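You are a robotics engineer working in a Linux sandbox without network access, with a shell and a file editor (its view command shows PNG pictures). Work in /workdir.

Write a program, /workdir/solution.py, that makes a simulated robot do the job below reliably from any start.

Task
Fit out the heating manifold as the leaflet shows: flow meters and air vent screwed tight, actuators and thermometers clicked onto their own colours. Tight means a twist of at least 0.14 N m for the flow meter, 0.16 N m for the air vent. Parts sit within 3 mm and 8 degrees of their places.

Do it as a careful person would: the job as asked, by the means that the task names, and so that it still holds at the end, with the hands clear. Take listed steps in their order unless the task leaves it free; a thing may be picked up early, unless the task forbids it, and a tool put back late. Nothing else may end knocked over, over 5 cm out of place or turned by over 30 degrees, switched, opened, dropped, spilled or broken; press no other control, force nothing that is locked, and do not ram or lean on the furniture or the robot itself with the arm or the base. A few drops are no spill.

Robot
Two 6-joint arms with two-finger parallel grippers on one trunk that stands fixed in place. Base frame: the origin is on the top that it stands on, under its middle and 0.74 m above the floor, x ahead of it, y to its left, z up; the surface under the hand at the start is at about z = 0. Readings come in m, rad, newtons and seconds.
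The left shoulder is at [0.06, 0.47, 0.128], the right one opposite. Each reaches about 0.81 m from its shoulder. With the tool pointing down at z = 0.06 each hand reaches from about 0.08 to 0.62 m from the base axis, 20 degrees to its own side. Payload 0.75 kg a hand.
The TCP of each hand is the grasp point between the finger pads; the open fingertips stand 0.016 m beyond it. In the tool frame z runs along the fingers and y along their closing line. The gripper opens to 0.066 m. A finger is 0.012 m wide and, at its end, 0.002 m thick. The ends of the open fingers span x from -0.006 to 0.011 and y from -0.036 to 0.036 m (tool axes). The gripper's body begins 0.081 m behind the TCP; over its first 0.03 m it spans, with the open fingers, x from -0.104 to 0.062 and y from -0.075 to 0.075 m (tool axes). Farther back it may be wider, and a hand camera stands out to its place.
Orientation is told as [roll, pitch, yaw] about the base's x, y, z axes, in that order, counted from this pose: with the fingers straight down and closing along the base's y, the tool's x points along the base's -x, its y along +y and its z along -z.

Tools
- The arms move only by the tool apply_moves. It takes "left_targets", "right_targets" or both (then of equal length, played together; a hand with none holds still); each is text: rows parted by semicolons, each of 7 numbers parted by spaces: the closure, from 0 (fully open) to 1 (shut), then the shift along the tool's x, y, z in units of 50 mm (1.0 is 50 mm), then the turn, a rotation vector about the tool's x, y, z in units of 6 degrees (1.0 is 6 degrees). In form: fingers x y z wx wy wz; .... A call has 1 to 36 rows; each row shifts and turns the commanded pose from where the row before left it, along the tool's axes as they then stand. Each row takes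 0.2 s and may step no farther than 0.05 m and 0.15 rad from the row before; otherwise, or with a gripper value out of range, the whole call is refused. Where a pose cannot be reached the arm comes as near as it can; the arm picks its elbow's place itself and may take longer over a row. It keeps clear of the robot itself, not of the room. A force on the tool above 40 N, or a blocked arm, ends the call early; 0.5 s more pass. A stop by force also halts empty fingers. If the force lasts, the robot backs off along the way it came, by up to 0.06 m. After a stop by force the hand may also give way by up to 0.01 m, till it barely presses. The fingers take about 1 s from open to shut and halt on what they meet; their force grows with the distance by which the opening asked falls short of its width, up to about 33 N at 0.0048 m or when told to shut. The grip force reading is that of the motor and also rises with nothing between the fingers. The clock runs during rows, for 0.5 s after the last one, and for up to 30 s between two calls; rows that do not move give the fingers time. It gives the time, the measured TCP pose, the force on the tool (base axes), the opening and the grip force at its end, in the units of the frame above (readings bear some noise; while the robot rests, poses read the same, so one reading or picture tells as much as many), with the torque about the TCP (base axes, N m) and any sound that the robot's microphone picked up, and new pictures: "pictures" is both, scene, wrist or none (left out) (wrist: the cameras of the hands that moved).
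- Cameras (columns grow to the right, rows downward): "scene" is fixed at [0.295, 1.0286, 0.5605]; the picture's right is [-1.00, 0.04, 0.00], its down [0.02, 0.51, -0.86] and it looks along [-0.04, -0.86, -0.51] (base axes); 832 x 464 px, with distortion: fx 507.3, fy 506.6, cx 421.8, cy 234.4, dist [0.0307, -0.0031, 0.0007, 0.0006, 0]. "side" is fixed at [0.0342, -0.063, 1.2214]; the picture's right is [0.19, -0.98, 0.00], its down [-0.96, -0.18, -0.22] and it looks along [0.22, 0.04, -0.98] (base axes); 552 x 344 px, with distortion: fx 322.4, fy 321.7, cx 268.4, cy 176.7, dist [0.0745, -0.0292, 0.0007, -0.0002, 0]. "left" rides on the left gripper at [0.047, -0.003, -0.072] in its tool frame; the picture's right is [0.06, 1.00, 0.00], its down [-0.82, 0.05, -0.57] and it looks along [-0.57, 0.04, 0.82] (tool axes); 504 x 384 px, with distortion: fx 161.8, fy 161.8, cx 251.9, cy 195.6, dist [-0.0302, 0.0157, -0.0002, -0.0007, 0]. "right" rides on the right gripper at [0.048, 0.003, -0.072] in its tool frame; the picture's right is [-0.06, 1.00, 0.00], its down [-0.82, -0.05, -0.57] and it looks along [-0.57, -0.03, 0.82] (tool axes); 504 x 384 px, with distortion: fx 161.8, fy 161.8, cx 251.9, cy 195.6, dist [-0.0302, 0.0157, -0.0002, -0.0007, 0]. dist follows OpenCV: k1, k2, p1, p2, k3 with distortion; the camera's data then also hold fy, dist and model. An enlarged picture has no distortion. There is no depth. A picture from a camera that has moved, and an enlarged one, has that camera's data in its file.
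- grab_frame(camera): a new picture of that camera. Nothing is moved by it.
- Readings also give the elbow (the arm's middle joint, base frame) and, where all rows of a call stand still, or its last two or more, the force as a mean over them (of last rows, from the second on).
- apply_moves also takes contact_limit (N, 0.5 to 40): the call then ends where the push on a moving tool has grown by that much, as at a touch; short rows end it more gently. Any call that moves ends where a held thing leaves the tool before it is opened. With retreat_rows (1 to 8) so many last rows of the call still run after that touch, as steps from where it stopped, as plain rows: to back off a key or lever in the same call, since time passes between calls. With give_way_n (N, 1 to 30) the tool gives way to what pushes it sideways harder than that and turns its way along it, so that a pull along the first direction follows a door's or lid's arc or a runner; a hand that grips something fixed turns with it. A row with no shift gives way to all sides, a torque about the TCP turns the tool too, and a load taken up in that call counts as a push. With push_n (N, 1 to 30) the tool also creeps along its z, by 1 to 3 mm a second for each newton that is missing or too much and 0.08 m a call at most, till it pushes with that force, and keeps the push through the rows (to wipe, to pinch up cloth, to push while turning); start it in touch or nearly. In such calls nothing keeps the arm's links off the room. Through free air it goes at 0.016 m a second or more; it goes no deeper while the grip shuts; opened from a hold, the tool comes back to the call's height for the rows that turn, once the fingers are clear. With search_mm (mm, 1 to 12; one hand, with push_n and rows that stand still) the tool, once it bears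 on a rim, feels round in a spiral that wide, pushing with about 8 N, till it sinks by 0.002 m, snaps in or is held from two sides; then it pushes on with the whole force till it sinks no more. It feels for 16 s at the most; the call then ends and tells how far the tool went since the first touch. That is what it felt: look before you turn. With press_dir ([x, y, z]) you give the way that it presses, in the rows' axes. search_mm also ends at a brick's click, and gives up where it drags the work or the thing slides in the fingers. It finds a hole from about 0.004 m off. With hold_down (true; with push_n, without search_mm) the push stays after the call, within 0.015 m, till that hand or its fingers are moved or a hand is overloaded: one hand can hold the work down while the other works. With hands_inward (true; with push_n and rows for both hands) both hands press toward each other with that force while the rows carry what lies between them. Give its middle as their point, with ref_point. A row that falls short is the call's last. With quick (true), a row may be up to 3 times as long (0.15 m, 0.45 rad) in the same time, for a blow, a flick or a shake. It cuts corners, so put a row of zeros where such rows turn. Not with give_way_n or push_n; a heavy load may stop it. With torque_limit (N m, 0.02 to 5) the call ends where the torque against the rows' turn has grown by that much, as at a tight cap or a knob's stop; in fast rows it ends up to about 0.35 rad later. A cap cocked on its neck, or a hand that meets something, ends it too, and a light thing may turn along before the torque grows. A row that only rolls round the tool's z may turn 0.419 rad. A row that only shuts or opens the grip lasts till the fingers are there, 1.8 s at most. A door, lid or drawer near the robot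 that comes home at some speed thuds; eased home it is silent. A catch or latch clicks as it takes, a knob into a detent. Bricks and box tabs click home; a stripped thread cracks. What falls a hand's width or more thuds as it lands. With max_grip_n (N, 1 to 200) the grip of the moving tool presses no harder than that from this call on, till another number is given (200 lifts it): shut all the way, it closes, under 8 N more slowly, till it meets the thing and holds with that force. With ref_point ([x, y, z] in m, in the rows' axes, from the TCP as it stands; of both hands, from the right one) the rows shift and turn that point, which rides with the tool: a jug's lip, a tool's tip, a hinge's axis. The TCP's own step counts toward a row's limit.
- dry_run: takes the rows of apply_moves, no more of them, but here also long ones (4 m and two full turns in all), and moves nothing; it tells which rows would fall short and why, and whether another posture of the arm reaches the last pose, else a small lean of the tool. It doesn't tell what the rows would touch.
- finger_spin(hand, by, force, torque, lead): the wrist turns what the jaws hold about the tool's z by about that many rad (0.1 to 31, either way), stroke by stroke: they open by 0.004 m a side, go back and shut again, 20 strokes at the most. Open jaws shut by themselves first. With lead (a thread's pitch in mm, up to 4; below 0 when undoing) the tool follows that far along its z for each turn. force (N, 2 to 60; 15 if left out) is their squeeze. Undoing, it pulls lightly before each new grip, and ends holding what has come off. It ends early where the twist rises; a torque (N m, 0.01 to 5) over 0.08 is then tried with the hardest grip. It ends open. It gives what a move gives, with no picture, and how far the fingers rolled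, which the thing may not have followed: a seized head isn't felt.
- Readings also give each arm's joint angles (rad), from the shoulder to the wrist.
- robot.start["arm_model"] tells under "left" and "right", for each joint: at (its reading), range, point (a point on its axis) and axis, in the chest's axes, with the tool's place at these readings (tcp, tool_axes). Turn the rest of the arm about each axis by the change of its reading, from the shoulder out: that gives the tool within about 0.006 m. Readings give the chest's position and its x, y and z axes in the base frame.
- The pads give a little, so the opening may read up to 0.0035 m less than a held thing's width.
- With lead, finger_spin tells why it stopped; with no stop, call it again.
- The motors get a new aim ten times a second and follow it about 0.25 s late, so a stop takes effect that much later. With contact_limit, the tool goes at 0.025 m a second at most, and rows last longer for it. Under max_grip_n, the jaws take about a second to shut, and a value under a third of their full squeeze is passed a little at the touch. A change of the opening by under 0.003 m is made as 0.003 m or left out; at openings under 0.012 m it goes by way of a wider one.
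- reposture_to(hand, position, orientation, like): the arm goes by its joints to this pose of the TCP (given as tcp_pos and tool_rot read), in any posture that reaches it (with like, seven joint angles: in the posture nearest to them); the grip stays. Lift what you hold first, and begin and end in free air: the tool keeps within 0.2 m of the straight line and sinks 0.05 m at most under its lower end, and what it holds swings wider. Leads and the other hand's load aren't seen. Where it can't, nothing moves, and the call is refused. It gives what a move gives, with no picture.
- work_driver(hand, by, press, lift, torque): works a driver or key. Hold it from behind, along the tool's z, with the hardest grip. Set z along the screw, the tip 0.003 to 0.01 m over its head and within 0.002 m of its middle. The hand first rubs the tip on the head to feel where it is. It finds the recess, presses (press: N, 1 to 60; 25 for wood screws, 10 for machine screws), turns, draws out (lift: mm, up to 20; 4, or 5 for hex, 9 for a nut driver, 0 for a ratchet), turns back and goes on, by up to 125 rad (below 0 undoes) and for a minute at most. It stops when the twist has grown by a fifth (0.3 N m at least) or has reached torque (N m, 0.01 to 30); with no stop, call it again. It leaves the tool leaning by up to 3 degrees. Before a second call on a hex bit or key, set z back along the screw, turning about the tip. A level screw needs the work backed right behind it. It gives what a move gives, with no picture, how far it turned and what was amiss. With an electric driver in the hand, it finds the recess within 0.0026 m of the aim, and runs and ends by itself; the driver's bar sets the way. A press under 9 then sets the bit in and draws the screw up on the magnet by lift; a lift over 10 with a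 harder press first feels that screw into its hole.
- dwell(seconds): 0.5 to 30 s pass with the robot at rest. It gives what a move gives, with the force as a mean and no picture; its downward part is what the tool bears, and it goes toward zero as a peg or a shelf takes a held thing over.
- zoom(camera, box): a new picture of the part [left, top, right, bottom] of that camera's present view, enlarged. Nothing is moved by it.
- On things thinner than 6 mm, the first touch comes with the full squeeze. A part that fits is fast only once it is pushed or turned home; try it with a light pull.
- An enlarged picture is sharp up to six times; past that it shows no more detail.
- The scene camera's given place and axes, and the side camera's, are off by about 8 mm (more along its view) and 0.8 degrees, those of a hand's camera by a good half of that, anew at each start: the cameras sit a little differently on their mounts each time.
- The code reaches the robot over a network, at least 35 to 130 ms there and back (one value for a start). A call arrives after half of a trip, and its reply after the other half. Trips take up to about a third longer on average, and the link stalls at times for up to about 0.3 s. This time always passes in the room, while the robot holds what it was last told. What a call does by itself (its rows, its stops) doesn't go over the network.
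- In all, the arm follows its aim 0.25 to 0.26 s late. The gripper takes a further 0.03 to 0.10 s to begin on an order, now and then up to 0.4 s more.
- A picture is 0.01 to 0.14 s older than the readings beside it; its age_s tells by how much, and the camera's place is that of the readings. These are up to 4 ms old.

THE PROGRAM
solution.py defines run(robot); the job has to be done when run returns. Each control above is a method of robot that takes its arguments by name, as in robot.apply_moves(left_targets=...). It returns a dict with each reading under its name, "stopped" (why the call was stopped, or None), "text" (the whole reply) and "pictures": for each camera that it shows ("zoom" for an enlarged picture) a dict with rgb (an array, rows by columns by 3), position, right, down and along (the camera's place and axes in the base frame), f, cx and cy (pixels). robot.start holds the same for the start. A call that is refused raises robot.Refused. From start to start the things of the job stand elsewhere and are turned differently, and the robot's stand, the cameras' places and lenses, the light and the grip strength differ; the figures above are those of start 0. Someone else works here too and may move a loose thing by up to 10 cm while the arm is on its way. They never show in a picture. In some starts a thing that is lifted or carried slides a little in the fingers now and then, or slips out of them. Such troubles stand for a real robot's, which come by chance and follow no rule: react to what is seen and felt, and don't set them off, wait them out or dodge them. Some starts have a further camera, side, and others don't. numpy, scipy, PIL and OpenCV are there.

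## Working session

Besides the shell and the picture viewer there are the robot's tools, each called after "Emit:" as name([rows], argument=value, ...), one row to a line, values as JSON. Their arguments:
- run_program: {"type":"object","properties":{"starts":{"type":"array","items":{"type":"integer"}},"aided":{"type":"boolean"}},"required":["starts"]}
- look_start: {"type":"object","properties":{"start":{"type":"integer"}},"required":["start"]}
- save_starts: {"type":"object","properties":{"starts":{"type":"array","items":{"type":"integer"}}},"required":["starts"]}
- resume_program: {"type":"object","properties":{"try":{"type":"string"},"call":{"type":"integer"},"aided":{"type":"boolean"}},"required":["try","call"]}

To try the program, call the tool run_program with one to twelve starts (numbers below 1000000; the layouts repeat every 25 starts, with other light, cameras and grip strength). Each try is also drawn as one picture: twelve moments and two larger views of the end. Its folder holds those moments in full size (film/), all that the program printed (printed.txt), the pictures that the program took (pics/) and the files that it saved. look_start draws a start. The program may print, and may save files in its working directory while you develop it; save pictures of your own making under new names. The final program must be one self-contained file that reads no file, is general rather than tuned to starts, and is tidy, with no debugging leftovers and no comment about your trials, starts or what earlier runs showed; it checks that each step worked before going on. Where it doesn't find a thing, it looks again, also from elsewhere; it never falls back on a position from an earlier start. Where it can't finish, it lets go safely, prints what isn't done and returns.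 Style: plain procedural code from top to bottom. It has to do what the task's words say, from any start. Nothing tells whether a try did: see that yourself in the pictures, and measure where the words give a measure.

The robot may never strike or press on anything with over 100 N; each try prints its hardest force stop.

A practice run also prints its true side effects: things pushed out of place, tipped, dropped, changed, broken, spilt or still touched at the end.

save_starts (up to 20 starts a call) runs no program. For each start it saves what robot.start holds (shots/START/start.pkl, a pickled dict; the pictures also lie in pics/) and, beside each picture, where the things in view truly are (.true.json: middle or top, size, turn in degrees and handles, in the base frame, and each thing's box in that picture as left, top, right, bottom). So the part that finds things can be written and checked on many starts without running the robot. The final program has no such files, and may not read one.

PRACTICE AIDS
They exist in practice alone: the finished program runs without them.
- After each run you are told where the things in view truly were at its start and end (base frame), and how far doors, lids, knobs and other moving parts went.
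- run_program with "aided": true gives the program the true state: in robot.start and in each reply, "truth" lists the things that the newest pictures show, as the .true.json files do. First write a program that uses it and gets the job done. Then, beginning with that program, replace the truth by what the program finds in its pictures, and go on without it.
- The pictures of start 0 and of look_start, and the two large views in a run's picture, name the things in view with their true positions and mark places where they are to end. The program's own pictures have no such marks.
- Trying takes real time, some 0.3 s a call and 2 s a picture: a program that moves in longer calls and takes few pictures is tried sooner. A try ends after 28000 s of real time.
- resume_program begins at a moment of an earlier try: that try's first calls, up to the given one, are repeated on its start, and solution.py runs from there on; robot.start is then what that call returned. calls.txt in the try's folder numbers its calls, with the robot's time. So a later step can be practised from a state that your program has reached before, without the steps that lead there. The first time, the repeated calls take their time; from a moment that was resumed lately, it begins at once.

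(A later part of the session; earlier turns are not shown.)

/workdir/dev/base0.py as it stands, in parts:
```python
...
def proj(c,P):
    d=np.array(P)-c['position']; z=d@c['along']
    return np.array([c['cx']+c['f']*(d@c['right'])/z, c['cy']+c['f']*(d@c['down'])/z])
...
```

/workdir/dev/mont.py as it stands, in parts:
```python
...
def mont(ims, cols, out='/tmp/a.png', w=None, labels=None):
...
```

View /tmp/a.png

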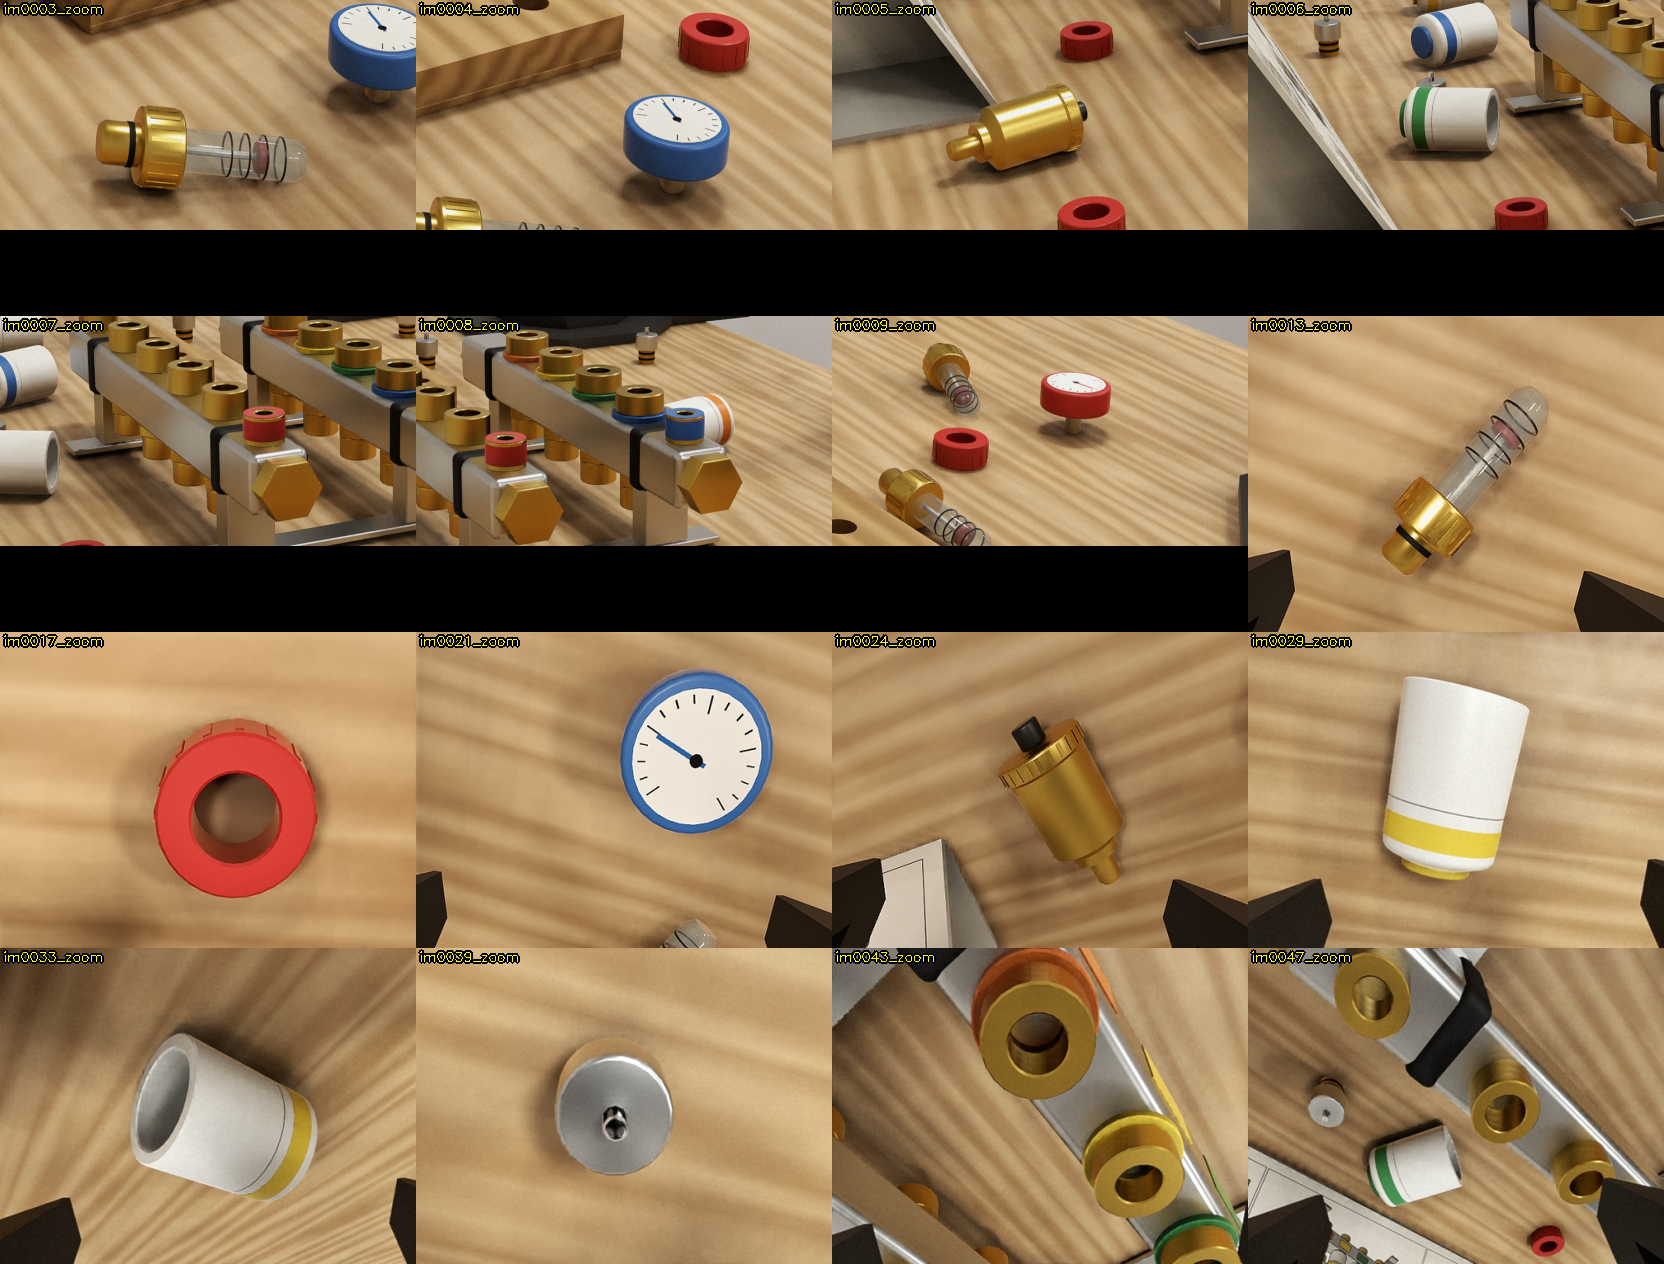

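```bash
cd /workdir; cat > dev/v0.py <<'EOF'
import numpy as np, cv2, pickle
from scipy.spatial.transform import Rotation
UP=np.array([0.,0,1])
def turn(v): return cv2.Rodrigues(np.asarray(v,float))[0]
def turn_of(R): return Rotation.from_matrix(R).as_rotvec()
def unit(v): return v/np.linalg.norm(v)
def frame_of(axis):
    x=unit(np.cross(axis,[1,0,0] if abs(axis[0])<.7 else [0,1,0])); return np.column_stack([x,np.cross(axis,x),axis])
def make_shape(profile,lines=()):
    rz=np.array([p[:2] for p in profile],float)/1000; look=[p[2] for p in profile]
    step=np.roll(rz,-1,0)-rz; length=np.linalg.norm(step,axis=1)
    normal=np.column_stack([step[:,1],-step[:,0]])/length[:,None]
    low,high=rz[:,1].min(),rz[:,1].max()
    solid=np.zeros((int((high-low)*4000)+9,100),np.uint8)
    cv2.fillPoly(solid,[np.round((rz-[0,low])*4000+[0,4]).astype(np.int32)],1)
    solid=cv2.erode(solid,np.ones((5,5),np.uint8))
    if 'glass' in look: solid[int((rz[look.index('glass'),1]-low)*4000)+4:]=0
    return dict(rz=rz,look=look,normal=normal,length=length,low=low,high=high,radius=rz[:,0].max(),solid=solid>0,lines=np.array(lines,float).reshape(-1,2)/1000)
def hidden(shape,X,eye):
    """X, eye in the shape's frame"""
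    ray=eye-X; ray/=np.linalg.norm(ray,axis=1)[:,None]
    mid=np.array([0,0,(shape['low']+shape['high'])/2]); size=np.hypot(shape['radius'],mid[2]-shape['low'])
    t0=((mid-X)*ray).sum(1); half2=size**2-((mid-X)**2).sum(1)+t0**2
    out=np.zeros(len(X),bool); k=np.flatnonzero(half2>0)
    half=np.sqrt(half2[k]); a=np.maximum(t0[k]-half,0); b=np.maximum(t0[k]+half,0)
    t=a[:,None]+(b-a)[:,None]*np.linspace(0,1,36)**1.3
    P=X[k,None]+t[...,None]*ray[k,None]
    i=np.clip(((P[...,2]-shape['low'])*4000+4.5).astype(int),0,len(shape['solid'])-1); j=np.minimum((np.hypot(P[...,0],P[...,1])*4000+.5).astype(int),99)
    out[k]=shape['solid'][i,j].any(1)
    return out
def outline(shape,eye,spacing):
    rz,normal,look=shape['rz'],shape['normal'],shape['look']
    rho,phi0=np.hypot(eye[0],eye[1]),np.arctan2(eye[1],eye[0])
    X,T,K=[],[],[]
    def ring(r,z,a,k):
        c,s=np.cos(a+phi0),np.sin(a+phi0)
        X.append(np.column_stack([r*c,r*s,np.full(len(a),z)])); T.append(np.column_stack([-s,c,0*a])); K.append(np.full(len(a),k))
    for i,(r,z) in enumerate(rz):
        if r>0 and look[i]+look[i-1]!='':
            n=max(8,int(2*np.pi*r/spacing)); a=(np.arange(n)+.5)*2*np.pi/n
            f0,f1=(nr*(rho*np.cos(a)-r)+nz*(eye[2]-z)>0 for nr,nz in (normal[i-1],normal[i]))
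            sharp=look[i]!=look[i-1] or normal[i]@normal[i-1]<.5
            convex=normal[i-1,0]*normal[i,1]-normal[i-1,1]*normal[i,0]>0
            if look[i] and look[i-1]: ring(r,z,a[(f0&f1&sharp)|((f0^f1)&convex)],i)
        nr,nz=normal[i]
        if nr>.2 and look[i] and shape['length'][i]>.0012:
            c=(r-nz*(eye[2]-z)/nr)/max(rho,1e-6)
            if abs(c)<1:
                n=max(1,int(shape['length'][i]/spacing)); d=rz[(i+1)%len(rz)]-rz[i]; p=rz[i]+np.outer((np.arange(n)+.5)/n,d)
                for a in (phi0+np.arccos(c),phi0-np.arccos(c)):
                    X.append(np.column_stack([p[:,0]*np.cos(a),p[:,0]*np.sin(a),p[:,1]])); T.append(np.tile(unit(np.array([d[0]*np.cos(a),d[0]*np.sin(a),d[1]])),(n,1))); K.append(np.full(n,100+i))
    for i,(r,z) in enumerate(shape['lines']):
        n=max(8,int(2*np.pi*r/spacing)); ring(r,z,(np.arange(n)+.5)*2*np.pi/n,-1-i)
    X,T,K=np.vstack(X),np.vstack(T),np.concatenate(K)
    keep=~hidden(shape,X,eye)
    return X[keep],T[keep],K[keep]
def make_view(p):
    rgb=p['rgb']
    if 'dist' in p: rgb=cv2.undistort(rgb,np.array([[p['f'],0,p['cx']],[0,p['fy'],p['cy']],[0,0,1]]),np.array(p['dist']),None,np.array([[p['f'],0,p['cx']],[0,p['f'],p['cy']],[0,0,1]]))
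    U,_,V=np.linalg.svd(np.column_stack([p['right'],p['down'],p['along']]))
    lab=cv2.cvtColor(cv2.GaussianBlur(rgb.astype(np.float32)/255,(0,0),.9),cv2.COLOR_RGB2Lab)
    return dict(rgb=rgb,pos=np.array(p['position']),R=U@V,f=p['f'],c=np.array([p['cx'],p['cy']]),lab=lab)
def project(view,P):
    Q=(P-view['pos'])@view['R']
    return Q[...,:2]/np.maximum(Q[...,2:],1e-4)*view['f']+view['c']
def ray(view,uv): return unit(view['R']@np.append((np.array(uv)-view['c'])/view['f'],1))
def contour(view,body,R,t,spacing_px=5):
    P,T,K,B=[],[],[],[]
    for b,(shape,off) in enumerate(body):
        o=t+R@off; eye=(view['pos']-o)@R; depth=(o-view['pos'])@view['R'][:,2]
        uv=project(view,o); H,W=view['lab'].shape[:2]; m=.07*view['f']/max(depth,.01)
        if depth<.02 or not(-m<uv[0]<W+m and -m<uv[1]<H+m): continue
        X,D,k=outline(shape,eye,max(.0007,spacing_px*depth/view['f']))
        P.append(o+X@R.T); T.append(D@R.T); K.append(k); B.append(np.full(len(k),b))
    if not P: return np.zeros((0,3)),np.zeros((0,3)),np.zeros(0,int),np.zeros(0,int)
    return np.vstack(P),np.vstack(T),np.concatenate(K),np.concatenate(B)
def find_edges(view,P,T,K,sigma):
    uv=project(view,P); d=project(view,P+T*1e-4)-uv; d/=np.linalg.norm(d,axis=1)[:,None]+1e-9
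    n=np.column_stack([-d[:,1],d[:,0]]); w=int(2.5*sigma)+4; s=np.arange(-w,w+1)
    H,W=view['lab'].shape[:2]
    prof=0
    for side in (-1.5,0,1.5):
        m=(uv[:,None]+side*d[:,None]+s[:,None]*n[:,None]).astype(np.float32)
        prof=prof+cv2.remap(view['lab'],m[...,0],m[...,1],cv2.INTER_LINEAR,borderMode=cv2.BORDER_REPLICATE)/3
    g=np.linalg.norm(prof[:,3:-1]-prof[:,1:-3],axis=2)
    L=prof[...,0]; ridge=np.maximum(np.minimum(L[:,4:],L[:,:-4])*.5+(L[:,4:]+L[:,:-4])*.25-L[:,2:-2],0)*1.5
    g=np.where(K[:,None]<0,ridge,g); s=s[2:-2]
    peak=(g[:,1:-1]>=g[:,:-2])&(g[:,1:-1]>g[:,2:]); gm=g[:,1:-1]
    val=peak*gm/(gm+12)*np.exp(-.5*(s[1:-1]/sigma)**2)
    j=val.argmax(1)+1; i=np.arange(len(j)); a,b,c=g[i,j-1],g[i,j],g[i,j+1]
    e=s[j]+np.clip(.5*(a-c)/np.minimum(a-2*b+c,-1e-6),-.5,.5)
    inside=(uv>3).all(1)&(uv<[W-4,H-4]).all(1)
    strength=(val.max(1)>0)*b**2/(b**2+5.**2)*inside
    return uv,n,e,strength,inside
def jac(view,P,n):
    Q=(P-view['pos'])@view['R']; z=Q[:,2:]
    return np.column_stack([n/z,-(n*Q[:,:2]).sum(1,keepdims=True)/z**2])*view['f']@view['R'].T
def fit(views,body,R,t,spread=(.01,.2),start=.003,rounds=10):
    R0,t0=R,t; pivot=np.mean([off+[0,0,(s['low']+s['high'])/2] for s,off in body],0)
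    prior=np.diag(1/np.repeat(spread,3)**2)
    for k in range(rounds):
        A=prior.copy(); b=-prior@np.concatenate([t+R@pivot-t0-R0@pivot,turn_of(R@R0.T)]); hit=tot=0; mid=t+R@pivot
        for view in views:
            P,T,K,B=contour(view,body,R,t)
            if not len(P): continue
            px=view['f']/np.median((P-view['pos'])@view['R'][:,2]); sigma=max(1.3,start*px*.65**k)
            uv,n,e,w,inside=find_edges(view,P,T,K,sigma)
            G=jac(view,P,n); J=np.hstack([G,np.cross(P-mid,G)])
            ww=w/(1+(e/(.6*sigma))**2)/sigma**2
            A+=J.T@(J*ww[:,None]); b+=J.T@(e*ww); hit+=(w*(abs(e)<1.3)).sum(); tot+=inside.sum()
        x=np.linalg.solve(A,b); R=turn(x[3:])@R; t=mid+x[:3]-R@pivot
    return R,t,hit/max(tot,1),A
def draw(view,body,R,t,img=None,k=2,col=(0,255,0)):
    if img is None: img=cv2.resize(view['rgb'][...,::-1],None,fx=k,fy=k,interpolation=cv2.INTER_CUBIC)
    P,T,K,B=contour(view,body,R,t,4)
    for u in project(view,P): cv2.circle(img,tuple(np.round(((u+.5)*k-.5)*8).astype(int)),6,col,-1,cv2.LINE_AA,3)
    return img
def load(run,i,cam='zoom',L=None):
    L=L or pickle.load(open(run+'/log.pkl','rb')); p=dict(L[i]['pics'][cam]); p['rgb']=cv2.imread(run+'/'+p['file'])[...,::-1].copy(); return make_view(p)
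EOF
cat > dev/shapes0.py <<'EOF'
PROF=dict(
meter=([(0,0,'brass'),(4.5,0,'brass'),(6,2,'brass'),(6,9,'black'),(6.3,9.3,'black'),(6.3,11.2,'black'),(6,11.5,'brass'),(6,14,'brass'),(11.5,14,'brass'),(12.3,15,'brass'),(12.3,27,'brass'),(11.5,28,'brass'),(7.2,28,'glass'),(7.2,64,'glass'),(5,67.5,'glass'),(3,69,'glass'),(0,69,'')],[(7.3,42),(7.3,48),(7.3,54),(7.3,60)]),
collar=([(7.6,0,'red'),(13.7,0,'red'),(13.7,13,'red'),(7.6,13,'red')],[]),
insert=([(0,0,'brass'),(5,0,'brass'),(6.2,1.5,'brass'),(6.2,3.5,'black'),(6.6,3.8,'black'),(6.6,5.7,'black'),(6.2,6,'brass'),(6.2,8.5,'black'),(6.6,8.8,'black'),(6.6,10.7,'black'),(6.2,11,'brass'),(6.2,14,'steel'),(9.5,14,'steel'),(9.5,25.3,'top'),(8.8,26,'top'),(1.5,26,'steel'),(1.5,32,'steel'),(0,32,'')],[]),
actuator=([(15.5,0,'white'),(19.5,0,'white'),(19.5,38,'band'),(19.5,46,'white'),(19.5,49,'white'),(16,53,'white'),(12,53,'band'),(12,55,'band'),(0,55,''),(0,30,'inner'),(15.5,30,'inner')],[]),
vent=([(0,0,'brass'),(3.3,0,'brass'),(4.7,2,'brass'),(4.7,14,'brass'),(8,14,'brass'),(8,18,'brass'),(11.5,18,'brass'),(15,22,'brass'),(15,53,'brass'),(15.8,53,'brass'),(15.8,59,'brass'),(5,59,'black'),(5,67,'black'),(0,67,'')],[]),
dial=([(0,0,'steel'),(3,0,'steel'),(4,1.5,'steel'),(4,14,'band'),(17,14,'band'),(19,16,'band'),(19,27,'band'),(18,28,'band'),(16.3,28,'white'),(0,28,'')],[]),
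)
EOF
cat > /tmp/t1.py <<'EOF'
import sys; sys.path.insert(0,'/workdir/dev')
from v0 import *; from shapes0 import PROF; from mont import mont
S={k:make_shape(*v) for k,v in PROF.items()}
run='runs/007_start4'
def pair(view,a,b,L,tilt=0.):
    """bottom centre pixel a, top centre pixel b; part lying/standing"""
    ra,rb=ray(view,a),ray(view,b); best=None
    for d in np.arange(.08,1.2,.001):
        A=view['pos']+ra*d; c=ra@rb*d; disc=L*L-d*d+c*c
        if disc<0: break
        for s in (1,-1):
            u=(view['pos']+rb*(c+s*disc**.5)-A)/L; e=abs(u[2]-tilt)+abs(A[2]-.012)*3
            if best is None or e<best[0]: best=(e,A,u)
    return frame_of(best[2]),best[1]
k=504/416
def px(x,y,col,row,big=False):
    s=2 if big else k; return ((x-416*col)*s,(y-316*row)*s)
items=[('meter',3,px(101,142,0,0,1),px(308,163,0,0,1),-.14),('meter',13,px(1394,563,3,1),px(1538,391,3,1),-.14),
('vent',5,px(949,150,2,0,1),px(1087,108,2,0,1),0),('vent',24,px(1108,876,2,2),px(1026,728,2,2),0),
('actuator',29,px(1467,700,3,2),px(1435,868,3,2),0),('actuator',6,px(1492,121,3,0,1),px(1402,118,3,0,1),0),('actuator',33,px(165,1098,0,3),px(306,1160,0,3),0),
('dial',4,px(672,186,1,0,1),px(677,118,1,0,1),1),('dial',9,px(1074,431,2,1,1),px(1076,383,2,1,1),1),('dial',21,None,px(697,762,1,2),1),
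('collar',17,None,px(236,818,0,2),1),('insert',39,None,px(615,1128,1,3),1)]
out=[];res=[]
for name,i,a,b,tilt in items:
    v=load(run,i); sh=S[name]
    if tilt==1:
        r=ray(v,b); t=v['pos']+r*(sh['high']-v['pos'][2])/r[2]-UP*sh['high']; R=np.eye(3)
    else: R,t=pair(v,a,b,sh['high'],tilt)
    body=[(sh,np.zeros(3))]
    R,t,q,A=fit([v],body,R,t,(.03,.1),.002,14)
    print(name,i,round(q,2),(t+R[:,2]*sh['high']/2).round(4),R[:,2].round(3)); res.append((name,run,i,R,t))
    img=draw(v,body,R,t); c=project(v,t+R[:,2]*sh['high']/2)*2; d=np.linalg.norm(t-v['pos']); w=int(sh['high']*.3*v['f']/d*2+sh['radius']*v['f']/d*2*1.3)
    out.append(cv2.getRectSubPix(img,(2*w,2*w),tuple(c)))
pickle.dump(res,open('/tmp/res.pkl','wb'))
mont(out,4,w=420)
EOF
python3 /tmp/t1.py
```

```text
meter 3 0.33 [0.4353 0.5336 0.0138] [-0.89   0.444 -0.099]
meter 13 0.4 [0.425  0.525  0.0081] [-0.848  0.52  -0.099]
vent 5 0.36 [0.548  0.2297 0.0239] [-0.993 -0.096  0.064]
vent 24 0.51 [0.5419 0.2065 0.0072] [-0.995 -0.091  0.041]
actuator 29 0.65 [ 0.3803 -0.3954  0.0186] [ 0.999 -0.035  0.006]
actuator 6 0.66 [ 0.4724 -0.0586  0.0176] [ 0.875 -0.483  0.005]
actuator 33 0.35 [ 0.3844 -0.3776  0.033 ] [1.    0.009 0.025]
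dial 4 0.71 [0.3344 0.5036 0.0018] [-0.012 -0.006  1.   ]
dial 9 0.58 [0.123  0.2693 0.0098] [-0.012 -0.026  1.   ]
dial 21 0.9 [0.3445 0.5164 0.003 ] [ 0.035 -0.014  0.999]
collar 17 0.82 [0.2638 0.446  0.0026] [-0.019 -0.029  0.999]
insert 39 0.64 [ 0.4942 -0.3025  0.0134] [-0.021  0.057  0.998]
```

View /tmp/a.png

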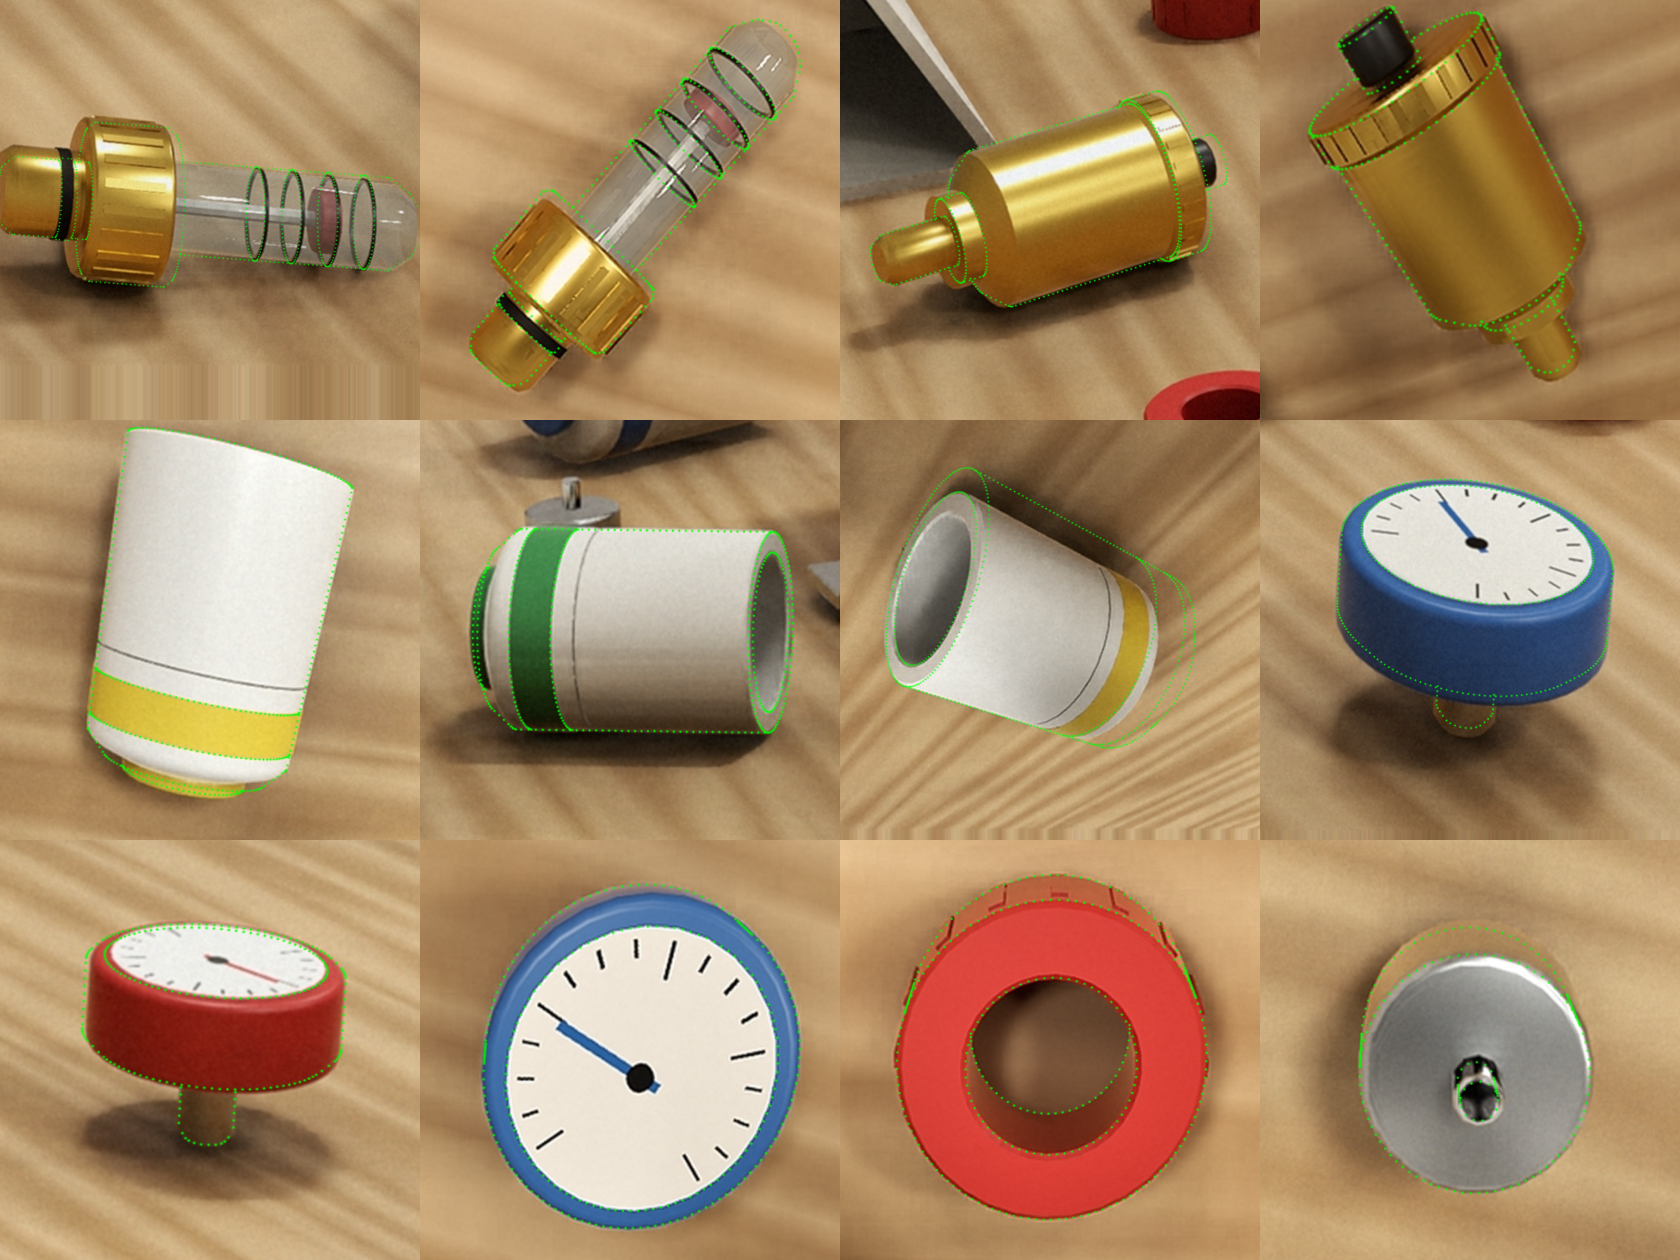

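```bash
cd /workdir; cat > dev/refine.py <<'EOF'
import sys; sys.path.insert(0,'/workdir/dev')
from v0 import *; from mont import mont
def refine(text,par,fixed,obs,rounds=12,start=.0012):
    names=[k for k in par if k not in fixed]; par=dict(par); par0=dict(par)
    def build(p): return make_shape(*eval(text,{},p))
    for it in range(rounds):
        sh=build(par); n=len(names)
        D=[]
        for k in names:
            p=dict(par); p[k]+=.01; s2=build(p); D.append((np.vstack([s2['rz'],s2['lines']])-np.vstack([sh['rz'],sh['lines']]))/.01)
        D=np.array(D); nv=len(sh['rz'])
        A=np.eye(n)/1.5**2; b=np.array([par0[k]-par[k] for k in names])/1.5**2; qs=[]
        for o in obs:
            v,R,t=o; body=[(sh,np.zeros(3))]
            R,t,q,_=fit([v],body,R,t,(.03,.1),max(.0004,start*.8**it),3); o[1:]=R,t; qs.append(q)
            P,T,K,B=contour(v,body,R,t,4); px=v['f']/np.linalg.norm(t-v['pos']); sigma=max(1.5,start*.8**it*px)
            uv,nn,e,w,ins=find_edges(v,P,T,K,sigma); G=jac(v,P,nn); X=(P-t)@R
            rad=np.column_stack([X[:,:2]/np.linalg.norm(X[:,:2],axis=1)[:,None],0*X[:,0]])@R.T
            i0=np.where(K<0,nv-1-K,K%100); i1=np.where(K>=100,(i0+1)%nv,i0)
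            Dm=(D[:,i0]+D[:,i1])/2
            Js=(Dm[...,0]*(G*rad).sum(1)+Dm[...,1]*(G@R[:,2])).T
            Jp=np.hstack([G,np.cross(P-t,G)]); ww=w/(1+(e/(.6*sigma))**2)/sigma**2
            App=Jp.T@(Jp*ww[:,None])+np.diag([1e3]*3+[100]*3); Aps=Jp.T@(Js*ww[:,None]); Z=np.linalg.solve(App,Aps).T
            A+=Js.T@(Js*ww[:,None])-Z@Aps; b+=Js.T@(e*ww)-Z@(Jp.T@(e*ww))
        x=np.linalg.solve(A,b)
        for k,d in zip(names,x): par[k]+=d
    sd=np.sqrt(np.diag(np.linalg.inv(A)))
    print(' '.join(f'{k}={par[k]:.2f}'+('?' if s>.3 else '') for k,s in zip(names,sd)),'q',np.round(qs,2)[:12])
    return build(par),par
def crop(v,sh,R,t):
    img=draw(v,[(sh,np.zeros(3))],R,t); c=project(v,t+R[:,2]*sh['high']/2)*2; d=(t+R[:,2]*sh['high']/2-v['pos'])@v['R'][:,2]; w=int(np.hypot(sh['high']/2,sh['radius'])*v['f']/d*2.2)
    return cv2.getRectSubPix(img,(2*w,2*w),tuple(c))
DEF=dict(
meter=("[(0,0,'brass'),(rc,0,'brass'),(rs,zc,'brass'),(rs,o0,'black'),(ro,o0+.2,'black'),(ro,o1-.2,'black'),(rs,o1,'brass'),(rs,n0,'brass'),(rn-.8,n0,'brass'),(rn,n0+.8,'brass'),(rn,n1-.8,'brass'),(rn-.8,n1,'brass'),(rt,n1,'glass'),(rt,zt,'glass'),(rt*.7,H-1.5,'glass'),(rt*.35,H,'glass'),(0,H,'')],[(rl,l0),(rl,l1),(rl,l2),(rl,l3)]",
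 dict(rc=4.5,rs=6.3,zc=2,o0=10,o1=12.3,ro=6.8,n0=14,rn=12.4,n1=28,rt=7.2,zt=64,H=69,rl=7.3,l0=42,l1=48,l2=54,l3=60),['H','n0']),
vent=("[(0,0,'brass'),(rc,0,'brass'),(rs,zc,'brass'),(rs,z1,'brass'),(r1,z1,'brass'),(r1,z2,'brass'),(r2,z2,'brass'),(rb,z3,'brass'),(rb,z4,'brass'),(rl,z4,'brass'),(rl,z5,'brass'),(rk,z5,'black'),(rk,H-.7,'black'),(rk-.7,H,'black'),(0,H,'')],[]",
 dict(rc=3.3,rs=4.7,zc=2,z1=14,r1=8,z2=18.5,r2=11.5,rb=15,z3=22.5,z4=54,rl=15.8,z5=59,rk=4.5,H=66),['rb','z5']),
actuator=("[(ri,0,'white'),(r,0,'white'),(r,b0,'band'),(r,b1,'white'),(r,z1,'white'),(r1,z2,'white'),(rk,z2,'band'),(rk,H,'band'),(0,H,''),(0,30,'inner'),(ri,30,'inner')],[(r+.05,l0)]",
 dict(ri=15.5,r=19.5,b0=38,b1=46,z1=48.5,r1=16,z2=53,rk=11.5,H=55,l0=34),['H']),
dial=("[(0,0,'steel'),(rc,0,'steel'),(rs,1.5,'steel'),(rs,z1,'band'),(r-1,z1,'band'),(r,z1+1,'band'),(r,H-1.5,'band'),(r-1.2,H,'band'),(rw,H,'white'),(0,H,'')],[]",
 dict(rc=3,rs=4,z1=15,r=19,H=29,rw=16.3),['r']),
collar=("[(ri,0,'red'),(r,0,'red'),(r,H,'red'),(ri,H,'red')],[]",dict(ri=7.6,r=13.8,H=13),['r']),
insert=("[(0,0,'brass'),(rc,0,'brass'),(rs,1.5,'brass'),(rs,a0,'black'),(ro,a0+.2,'black'),(ro,a1-.2,'black'),(rs,a1,'brass'),(rs,b0,'black'),(ro,b0+.2,'black'),(ro,b1-.2,'black'),(rs,b1,'brass'),(rs,z1,'steel'),(r,z1,'steel'),(r,z2-.7,'top'),(r-.7,z2,'top'),(rp,z2,'steel'),(rp,H,'steel'),(0,H,'')],[]",
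 dict(rc=5,rs=6.3,a0=3.5,a1=6,b0=8.5,b1=11,ro=6.7,z1=14,r=9.5,z2=26,rp=1.6,H=32),['r','z2']),
)
if __name__=='__main__':
    res=pickle.load(open('/tmp/res.pkl','rb')); obs={k:[] for k in DEF}
    for name,run,i,R,t in res:
        if i!=33: obs[name].append([load(run,i),R,t])
    import json
    def old(n):
        p=json.load(open(f'runs/005_start0/pics/{n:03d}_zoom.json')); p['rgb']=cv2.imread(f'runs/005_start0/pics/{n:03d}_zoom.png')[...,::-1].copy(); return make_view(p)
    def stand(v,b,H):
        r=ray(v,b); return [v,np.eye(3),v['pos']+r*(H-v['pos'][2])/r[2]-UP*H]
    def lie(v,a,b,H,za,zb):
        ra,rb=ray(v,a),ray(v,b); A=v['pos']+ra*(za-v['pos'][2])/ra[2]; B=v['pos']+rb*(zb-v['pos'][2])/rb[2]; s=H/np.linalg.norm(B-A)
        return [v,frame_of(unit(B-A)),v['pos']+(A-v['pos'])*s]
    obs['insert']+=[stand(old(20),(301,277),.032),stand(old(6),(408,198),.032),stand(old(5),(343,288),.032),stand(old(45),(417,44),.032)]
    obs['collar']+=[stand(old(3),(383,83),.013),stand(load('runs/007_start4',4),(596,56),.013),stand(load('runs/007_start4',9),(256,242),.013)]
    obs['dial']+=[stand(old(3),(387,281),.029),stand(old(1),(526,329),.029)]
    obs['meter']+=[lie(old(1),(534,237),(291,241),.069,.015,.005),lie(old(4),(490,66),(247,70),.069,.015,.005)]
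    obs['vent']+=[lie(old(2),(440,291),(205,357),.066,.014,.016)]
    obs['actuator']+=[lie(old(52),(165,308),(164,400),.055,.0195,.0195),lie(old(5),(474,243),(342,253),.055,.0195,.0195)]
    out=[]
    for k,(text,par,fixed) in DEF.items():
        for o in obs[k]: o[1:]=fit([o[0]],[(make_shape(*eval(text,{},par)),np.zeros(3))],o[1],o[2],(.03,.05),.002,12)[:2]
        print(k,end=' '); sh,par=refine(text,par,fixed,obs[k])
        out+=[crop(o[0],sh,o[1],o[2]) for o in (obs[k][:3] if k in('meter','vent','insert') else obs[k][-1:])]
    mont(out,4,w=400)
EOF
python3 dev/refine.py
```

```text
meter rc=3.38 rs=6.65 zc=2.97 o0=10.11 o1=12.10 ro=6.93 rn=12.21 n1=27.29 rt=6.70 zt=64.69 rl=6.66 l0=42.99 l1=48.76 l2=54.50 l3=60.26 q [0.71 0.71 0.79 0.79]
vent rc=3.92 rs=4.88 zc=1.83? z1=12.81 r1=8.95 z2=16.93 r2=9.42 z3=20.91 z4=53.92 rl=16.07 rk=4.77 H=67.20 q [0.62 0.68 0.73]
actuator ri=15.64 r=19.62 b0=37.18 b1=45.18 z1=49.01 r1=12.69? z2=52.11 rk=11.60 l0=32.87 q [0.82 0.71 0.27 0.84]
dial rc=3.26? rs=4.36 z1=14.54 H=29.27 rw=16.00 q [0.95 0.84 0.93 0.96 0.94]
collar ri=7.48 H=12.06 q [0.83 0.93 0.81 0.91]
insert rc=6.42? rs=6.81 a0=2.95 a1=5.22 b0=7.91 b1=10.15 ro=7.13 z1=12.82 rp=1.57 H=31.78 q [0.66 0.55 0.84 0.78 0.73]
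```

View /tmp/a.png

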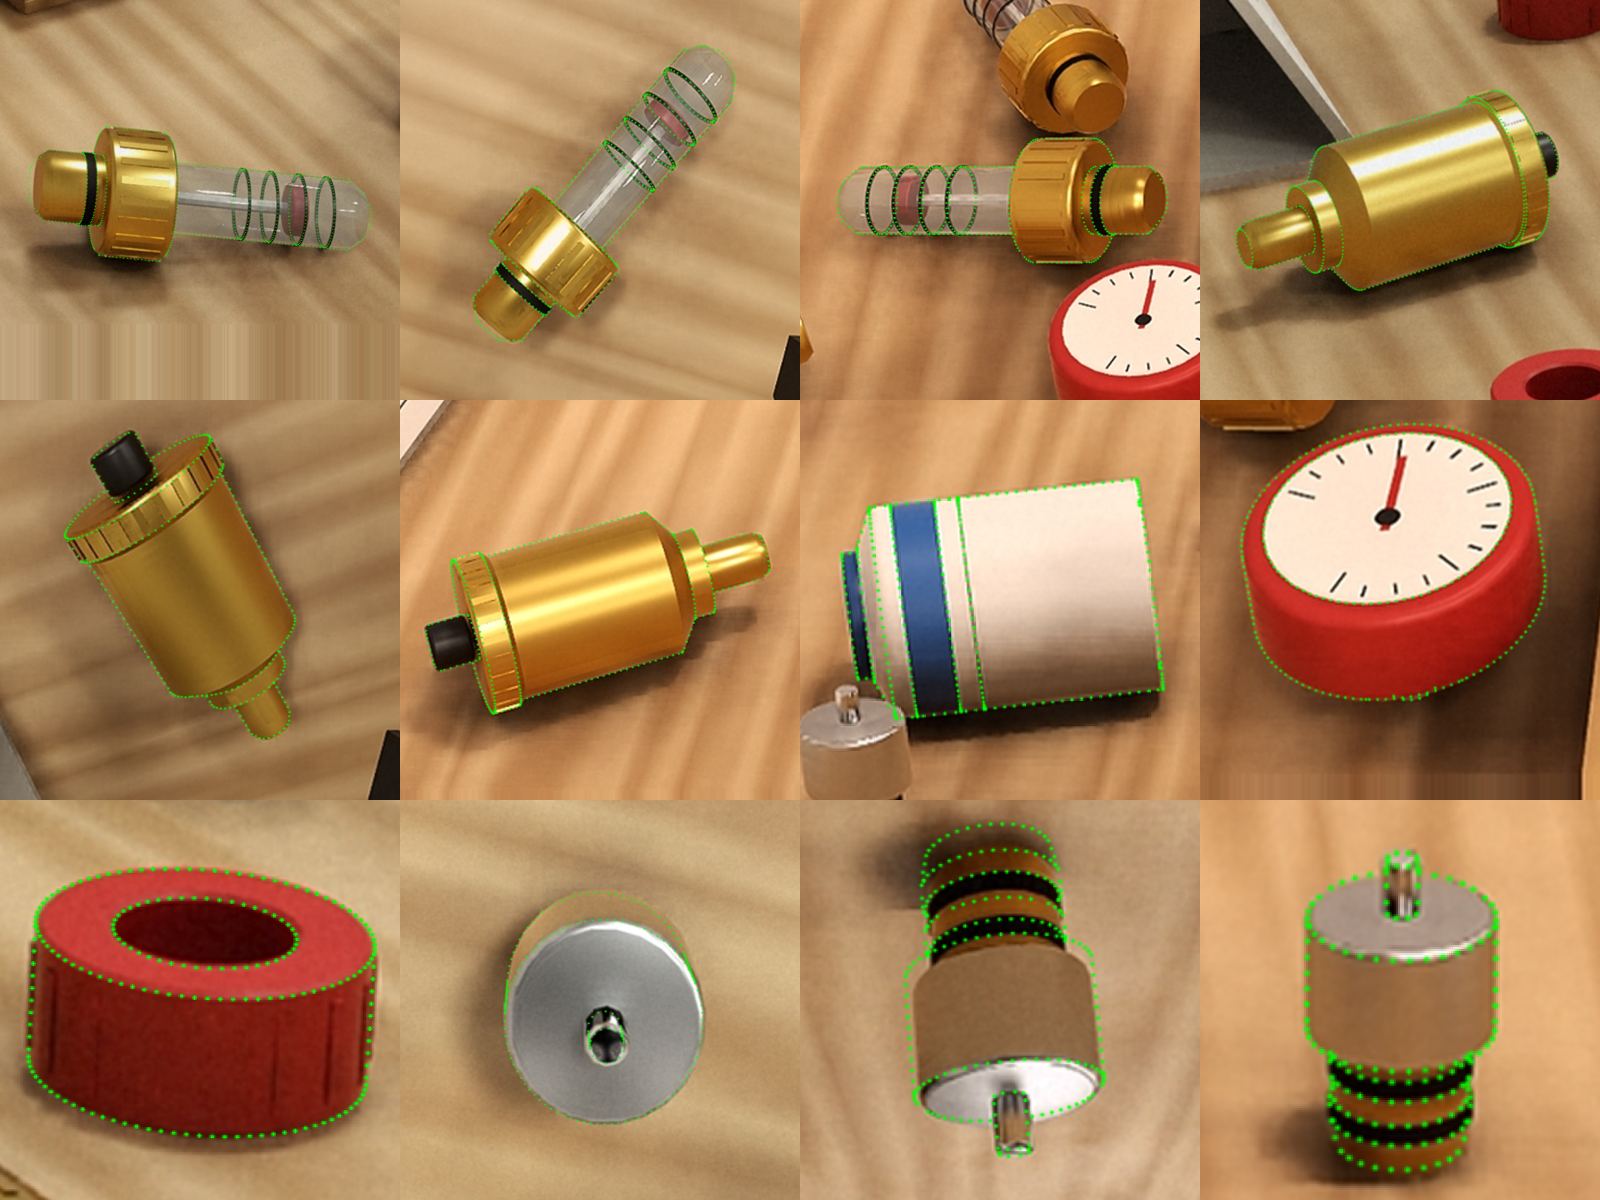

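```bash
cd /workdir; cat > dev/shapes0.py <<'EOF'
def actuator(c): return ([(15.6,0,'white'),(19.6,0,'white'),(19.6,37.2,c),(19.6,45.2,'white'),(19.6,48.5,'white'),(16,52,'white'),(11.6,52,c),(11.6,55,c),(0,55,''),(0,30,'grey'),(15.6,30,'grey')],[(19.65,32.9)])
def dial(c): return ([(0,0,'steel'),(3,0,'steel'),(4.4,1.5,'steel'),(4.4,14.5,c),(18,14.5,c),(19,15.5,c),(19,27.8,c),(17.8,29.3,c),(16,29.3,'white'),(0,29.3,'')],[])
PROF=dict(
meter=([(0,0,'brass'),(4.5,0,'brass'),(6.65,2.5,'brass'),(6.65,10.1,'black'),(6.9,10.3,'black'),(6.9,11.9,'black'),(6.65,12.1,'brass'),(6.65,14,'brass'),(11.4,14,'brass'),(12.2,14.8,'brass'),(12.2,26.5,'brass'),(11.4,27.3,'brass'),(6.7,27.3,'glass'),(6.7,64.7,'glass'),(4.7,67.5,'glass'),(2.3,69,'glass'),(0,69,'')],[(6.66,43),(6.66,48.75),(6.66,54.5),(6.66,60.25)]),
collar=([(7.5,0,'red'),(13.8,0,'red'),(13.8,12.5,'red'),(7.5,12.5,'red')],[]),
insert=([(0,0,'brass'),(5,0,'brass'),(6.6,1.8,'brass'),(6.6,4,'black'),(6.9,4.2,'black'),(6.9,6,'black'),(6.6,6.2,'brass'),(6.6,9,'black'),(6.9,9.2,'black'),(6.9,11,'black'),(6.6,11.2,'brass'),(6.6,14,'steel'),(9.5,14,'steel'),(9.5,25.3,'grey'),(8.8,26,'grey'),(1.57,26,'steel'),(1.57,32,'steel'),(0,32,'')],[]),
vent=([(0,0,'brass'),(3.4,0,'brass'),(4.9,1.8,'brass'),(4.9,12.8,'brass'),(9,12.8,'brass'),(9,17,'brass'),(15,21,'brass'),(15,53.9,'brass'),(16,53.9,'brass'),(16,59,'brass'),(4.8,59,'black'),(4.8,66.5,'black'),(4.1,67.2,'black'),(0,67.2,'')],[]),
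)
for c in ('blue','green','yellow','orange'): PROF[c+' actuator']=actuator(c)
for c in ('blue','red'): PROF[c+' dial']=dial(c)
EOF
cat >> dev/v0.py <<'EOF'
def skin(shape,spacing):
    X,N,A,M=[],[],[],[]
    rz=shape['rz']
    for i,look in enumerate(shape['look']):
        if not look or shape['length'][i]<.0005: continue
        m=max(1,round(shape['length'][i]/spacing))
        for r,z in rz[i]+np.outer((np.arange(m)+.5)/m,rz[(i+1)%len(rz)]-rz[i]):
            n=max(4,round(2*np.pi*r/spacing)); a=(np.arange(n)+z*618%1)*2*np.pi/n; c,s=np.cos(a),np.sin(a); nr,nz=shape['normal'][i]
            X.append(np.column_stack([r*c,r*s,np.full(n,z)])); N.append(np.column_stack([nr*c,nr*s,np.full(n,nz)])); A.append(np.full(n,2*np.pi*r/n*shape['length'][i]/m)); M+= [look]*n
    return np.vstack(X),np.vstack(N),np.concatenate(A),np.array(M)
def tones(rgb):
    l=np.log(rgb.astype(np.float32)+12)
    t=np.stack([l[...,0]-l[...,1],l[...,1]-l[...,2],l[...,1]],-1)
    s=t[::4,::4].reshape(-1,3)
    w=s[(s[:,0]>.05)&(s[:,0]<.5)&(s[:,1]>.17)&(s[:,1]<.7)&(s[:,2]>4.3)]
    wood=np.median(w,0) if len(w)>200 else np.array([.23,.38,5.1])
    return t-wood.astype(np.float32),wood
EOF
cat > /tmp/t2.py <<'EOF'
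import sys; sys.path.insert(0,'/workdir/dev')
from v0 import *; from shapes0 import PROF; from mont import mont
np.set_printoptions(precision=2,suppress=True)
S={k:make_shape(*v) for k,v in PROF.items()}
res=pickle.load(open('/tmp/res.pkl','rb'))
nm={29:'yellow actuator',6:'green actuator',4:'blue dial',9:'red dial',21:'blue dial'}
for name,run,i,R,t in res:
    if i==33: continue
    name=nm.get(i,name); v=load(run,i); sh=S[name]; R,t,q,_=fit([v],[(sh,np.zeros(3))],R,t,(.03,.1),.002)
    T,wood=tones(cv2.GaussianBlur(v['rgb'],(0,0),2)); X,N,A,M=skin(sh,.001); eye=(v['pos']-t)@R; d=eye-X; d/=np.linalg.norm(d,axis=1)[:,None]
    k=((d*N).sum(1)>.4)&~hidden(sh,X,eye); uv=project(v,t+X@R.T).round().astype(int)
    print(name,'wood',wood,'sd',T.reshape(-1,3)[::7][abs(T.reshape(-1,3)[::7,0])<.2].std(0),end=' ')
    for m in sorted(set(M[k])):
        u=uv[k&(M==m)]; c=T[u[:,1],u[:,0]]; print(m,c.mean(0),c.std(0),end=' ')
    print()
for s in (0,4,9):
    run=f'runs/006_start{s}'; L=pickle.load(open(run+'/log.pkl','rb'))
    for h in ('left','right'):
        w=np.array([tones(load(run,i,h,L)['rgb'])[1] for i,d in enumerate(L) if d['tag']=='survey' and h in d['pics']]); print(s,h,w.mean(0),w.std(0))
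EOF
python3 /tmp/t2.py
```

```text
meter wood [0.18 0.31 5.06] sd [0.06 0.13 0.3 ] black [-0.01 -0.1  -1.56] [0.06 0.03 0.44] brass [ 0.1   0.54 -0.23] [0.13 0.26 0.33] glass [-0.07 -0.15 -0.19] [0.07 0.07 0.24] 
meter wood [0.2  0.32 5.13] sd [0.04 0.1  0.34] black [ 0.04  0.03 -1.41] [0.06 0.04 0.24] brass [ 0.1   0.52 -0.28] [0.1  0.23 0.26] glass [-0.07 -0.15 -0.2 ] [0.07 0.06 0.18] 
vent wood [0.19 0.33 5.04] sd [0.06 0.13 0.39] black [-0.01  0.05 -0.72] [0.11 0.24 0.49] brass [ 0.1   0.5  -0.16] [0.16 0.32 0.37] 
vent wood [0.23 0.36 4.96] sd [0.06 0.17 0.38] black [-0.03 -0.1  -1.26] [0.1  0.16 0.24] brass [ 0.09  0.55 -0.27] [0.06 0.06 0.14] 
yellow actuator wood [0.17 0.3  5.14] sd [0.06 0.14 0.34] white [-0.15 -0.24  0.31] [0.02 0.09 0.08] yellow [-0.05  0.6   0.17] [0.02 0.13 0.11] 
green actuator wood [0.18 0.3  4.94] sd [0.07 0.16 0.39] green [-0.59  0.25 -0.38] [0.2  0.13 0.48] grey [-0.11 -0.19 -0.26] [0.03 0.03 0.27] white [-0.1  -0.17  0.11] [0.09 0.1  0.41] 
blue dial wood [0.18 0.31 5.11] sd [0.07 0.11 0.27] blue [-0.45 -0.64 -0.66] [0.11 0.09 0.35] steel [ 0.08  0.02 -1.  ] [0.13 0.23 0.1 ] white [-0.17 -0.28  0.31] [0.03 0.04 0.15] 
red dial wood [0.16 0.29 5.18] sd [0.04 0.09 0.19] red [ 1.03  0.02 -1.38] [0.16 0.1  0.27] steel [ 0.2   0.18 -0.93] [0.1  0.03 0.15] 
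blue dial wood [0.21 0.34 5.06] sd [0.06 0.09 0.31] blue [-0.54 -0.66 -0.24] [0.1  0.06 0.1 ] white [-0.18 -0.29  0.37] [0.05 0.04 0.19] 
collar wood [0.21 0.34 5.16] sd [0.04 0.04 0.18] red [ 0.89 -0.2  -0.85] [0.04 0.03 0.07] 
insert wood [0.18 0.32 5.14] sd [0.05 0.08 0.13] grey [-0.15 -0.26 -0.15] [0.03 0.03 0.16] steel [-0.15 -0.28 -1.09] [0.02 0.01 0.54] 
0 left [0.19 0.32 5.01] [0.01 0.01 0.05]
0 right [0.23 0.32 5.07] [0.01 0.01 0.04]
4 left [0.21 0.34 5.06] [0.01 0.02 0.05]
4 right [0.17 0.3  5.15] [0.01 0.01 0.06]
9 left [0.14 0.27 5.17] [0.01 0.01 0.06]
9 right [0.12 0.25 5.26] [0.01 0.01 0.04]
```

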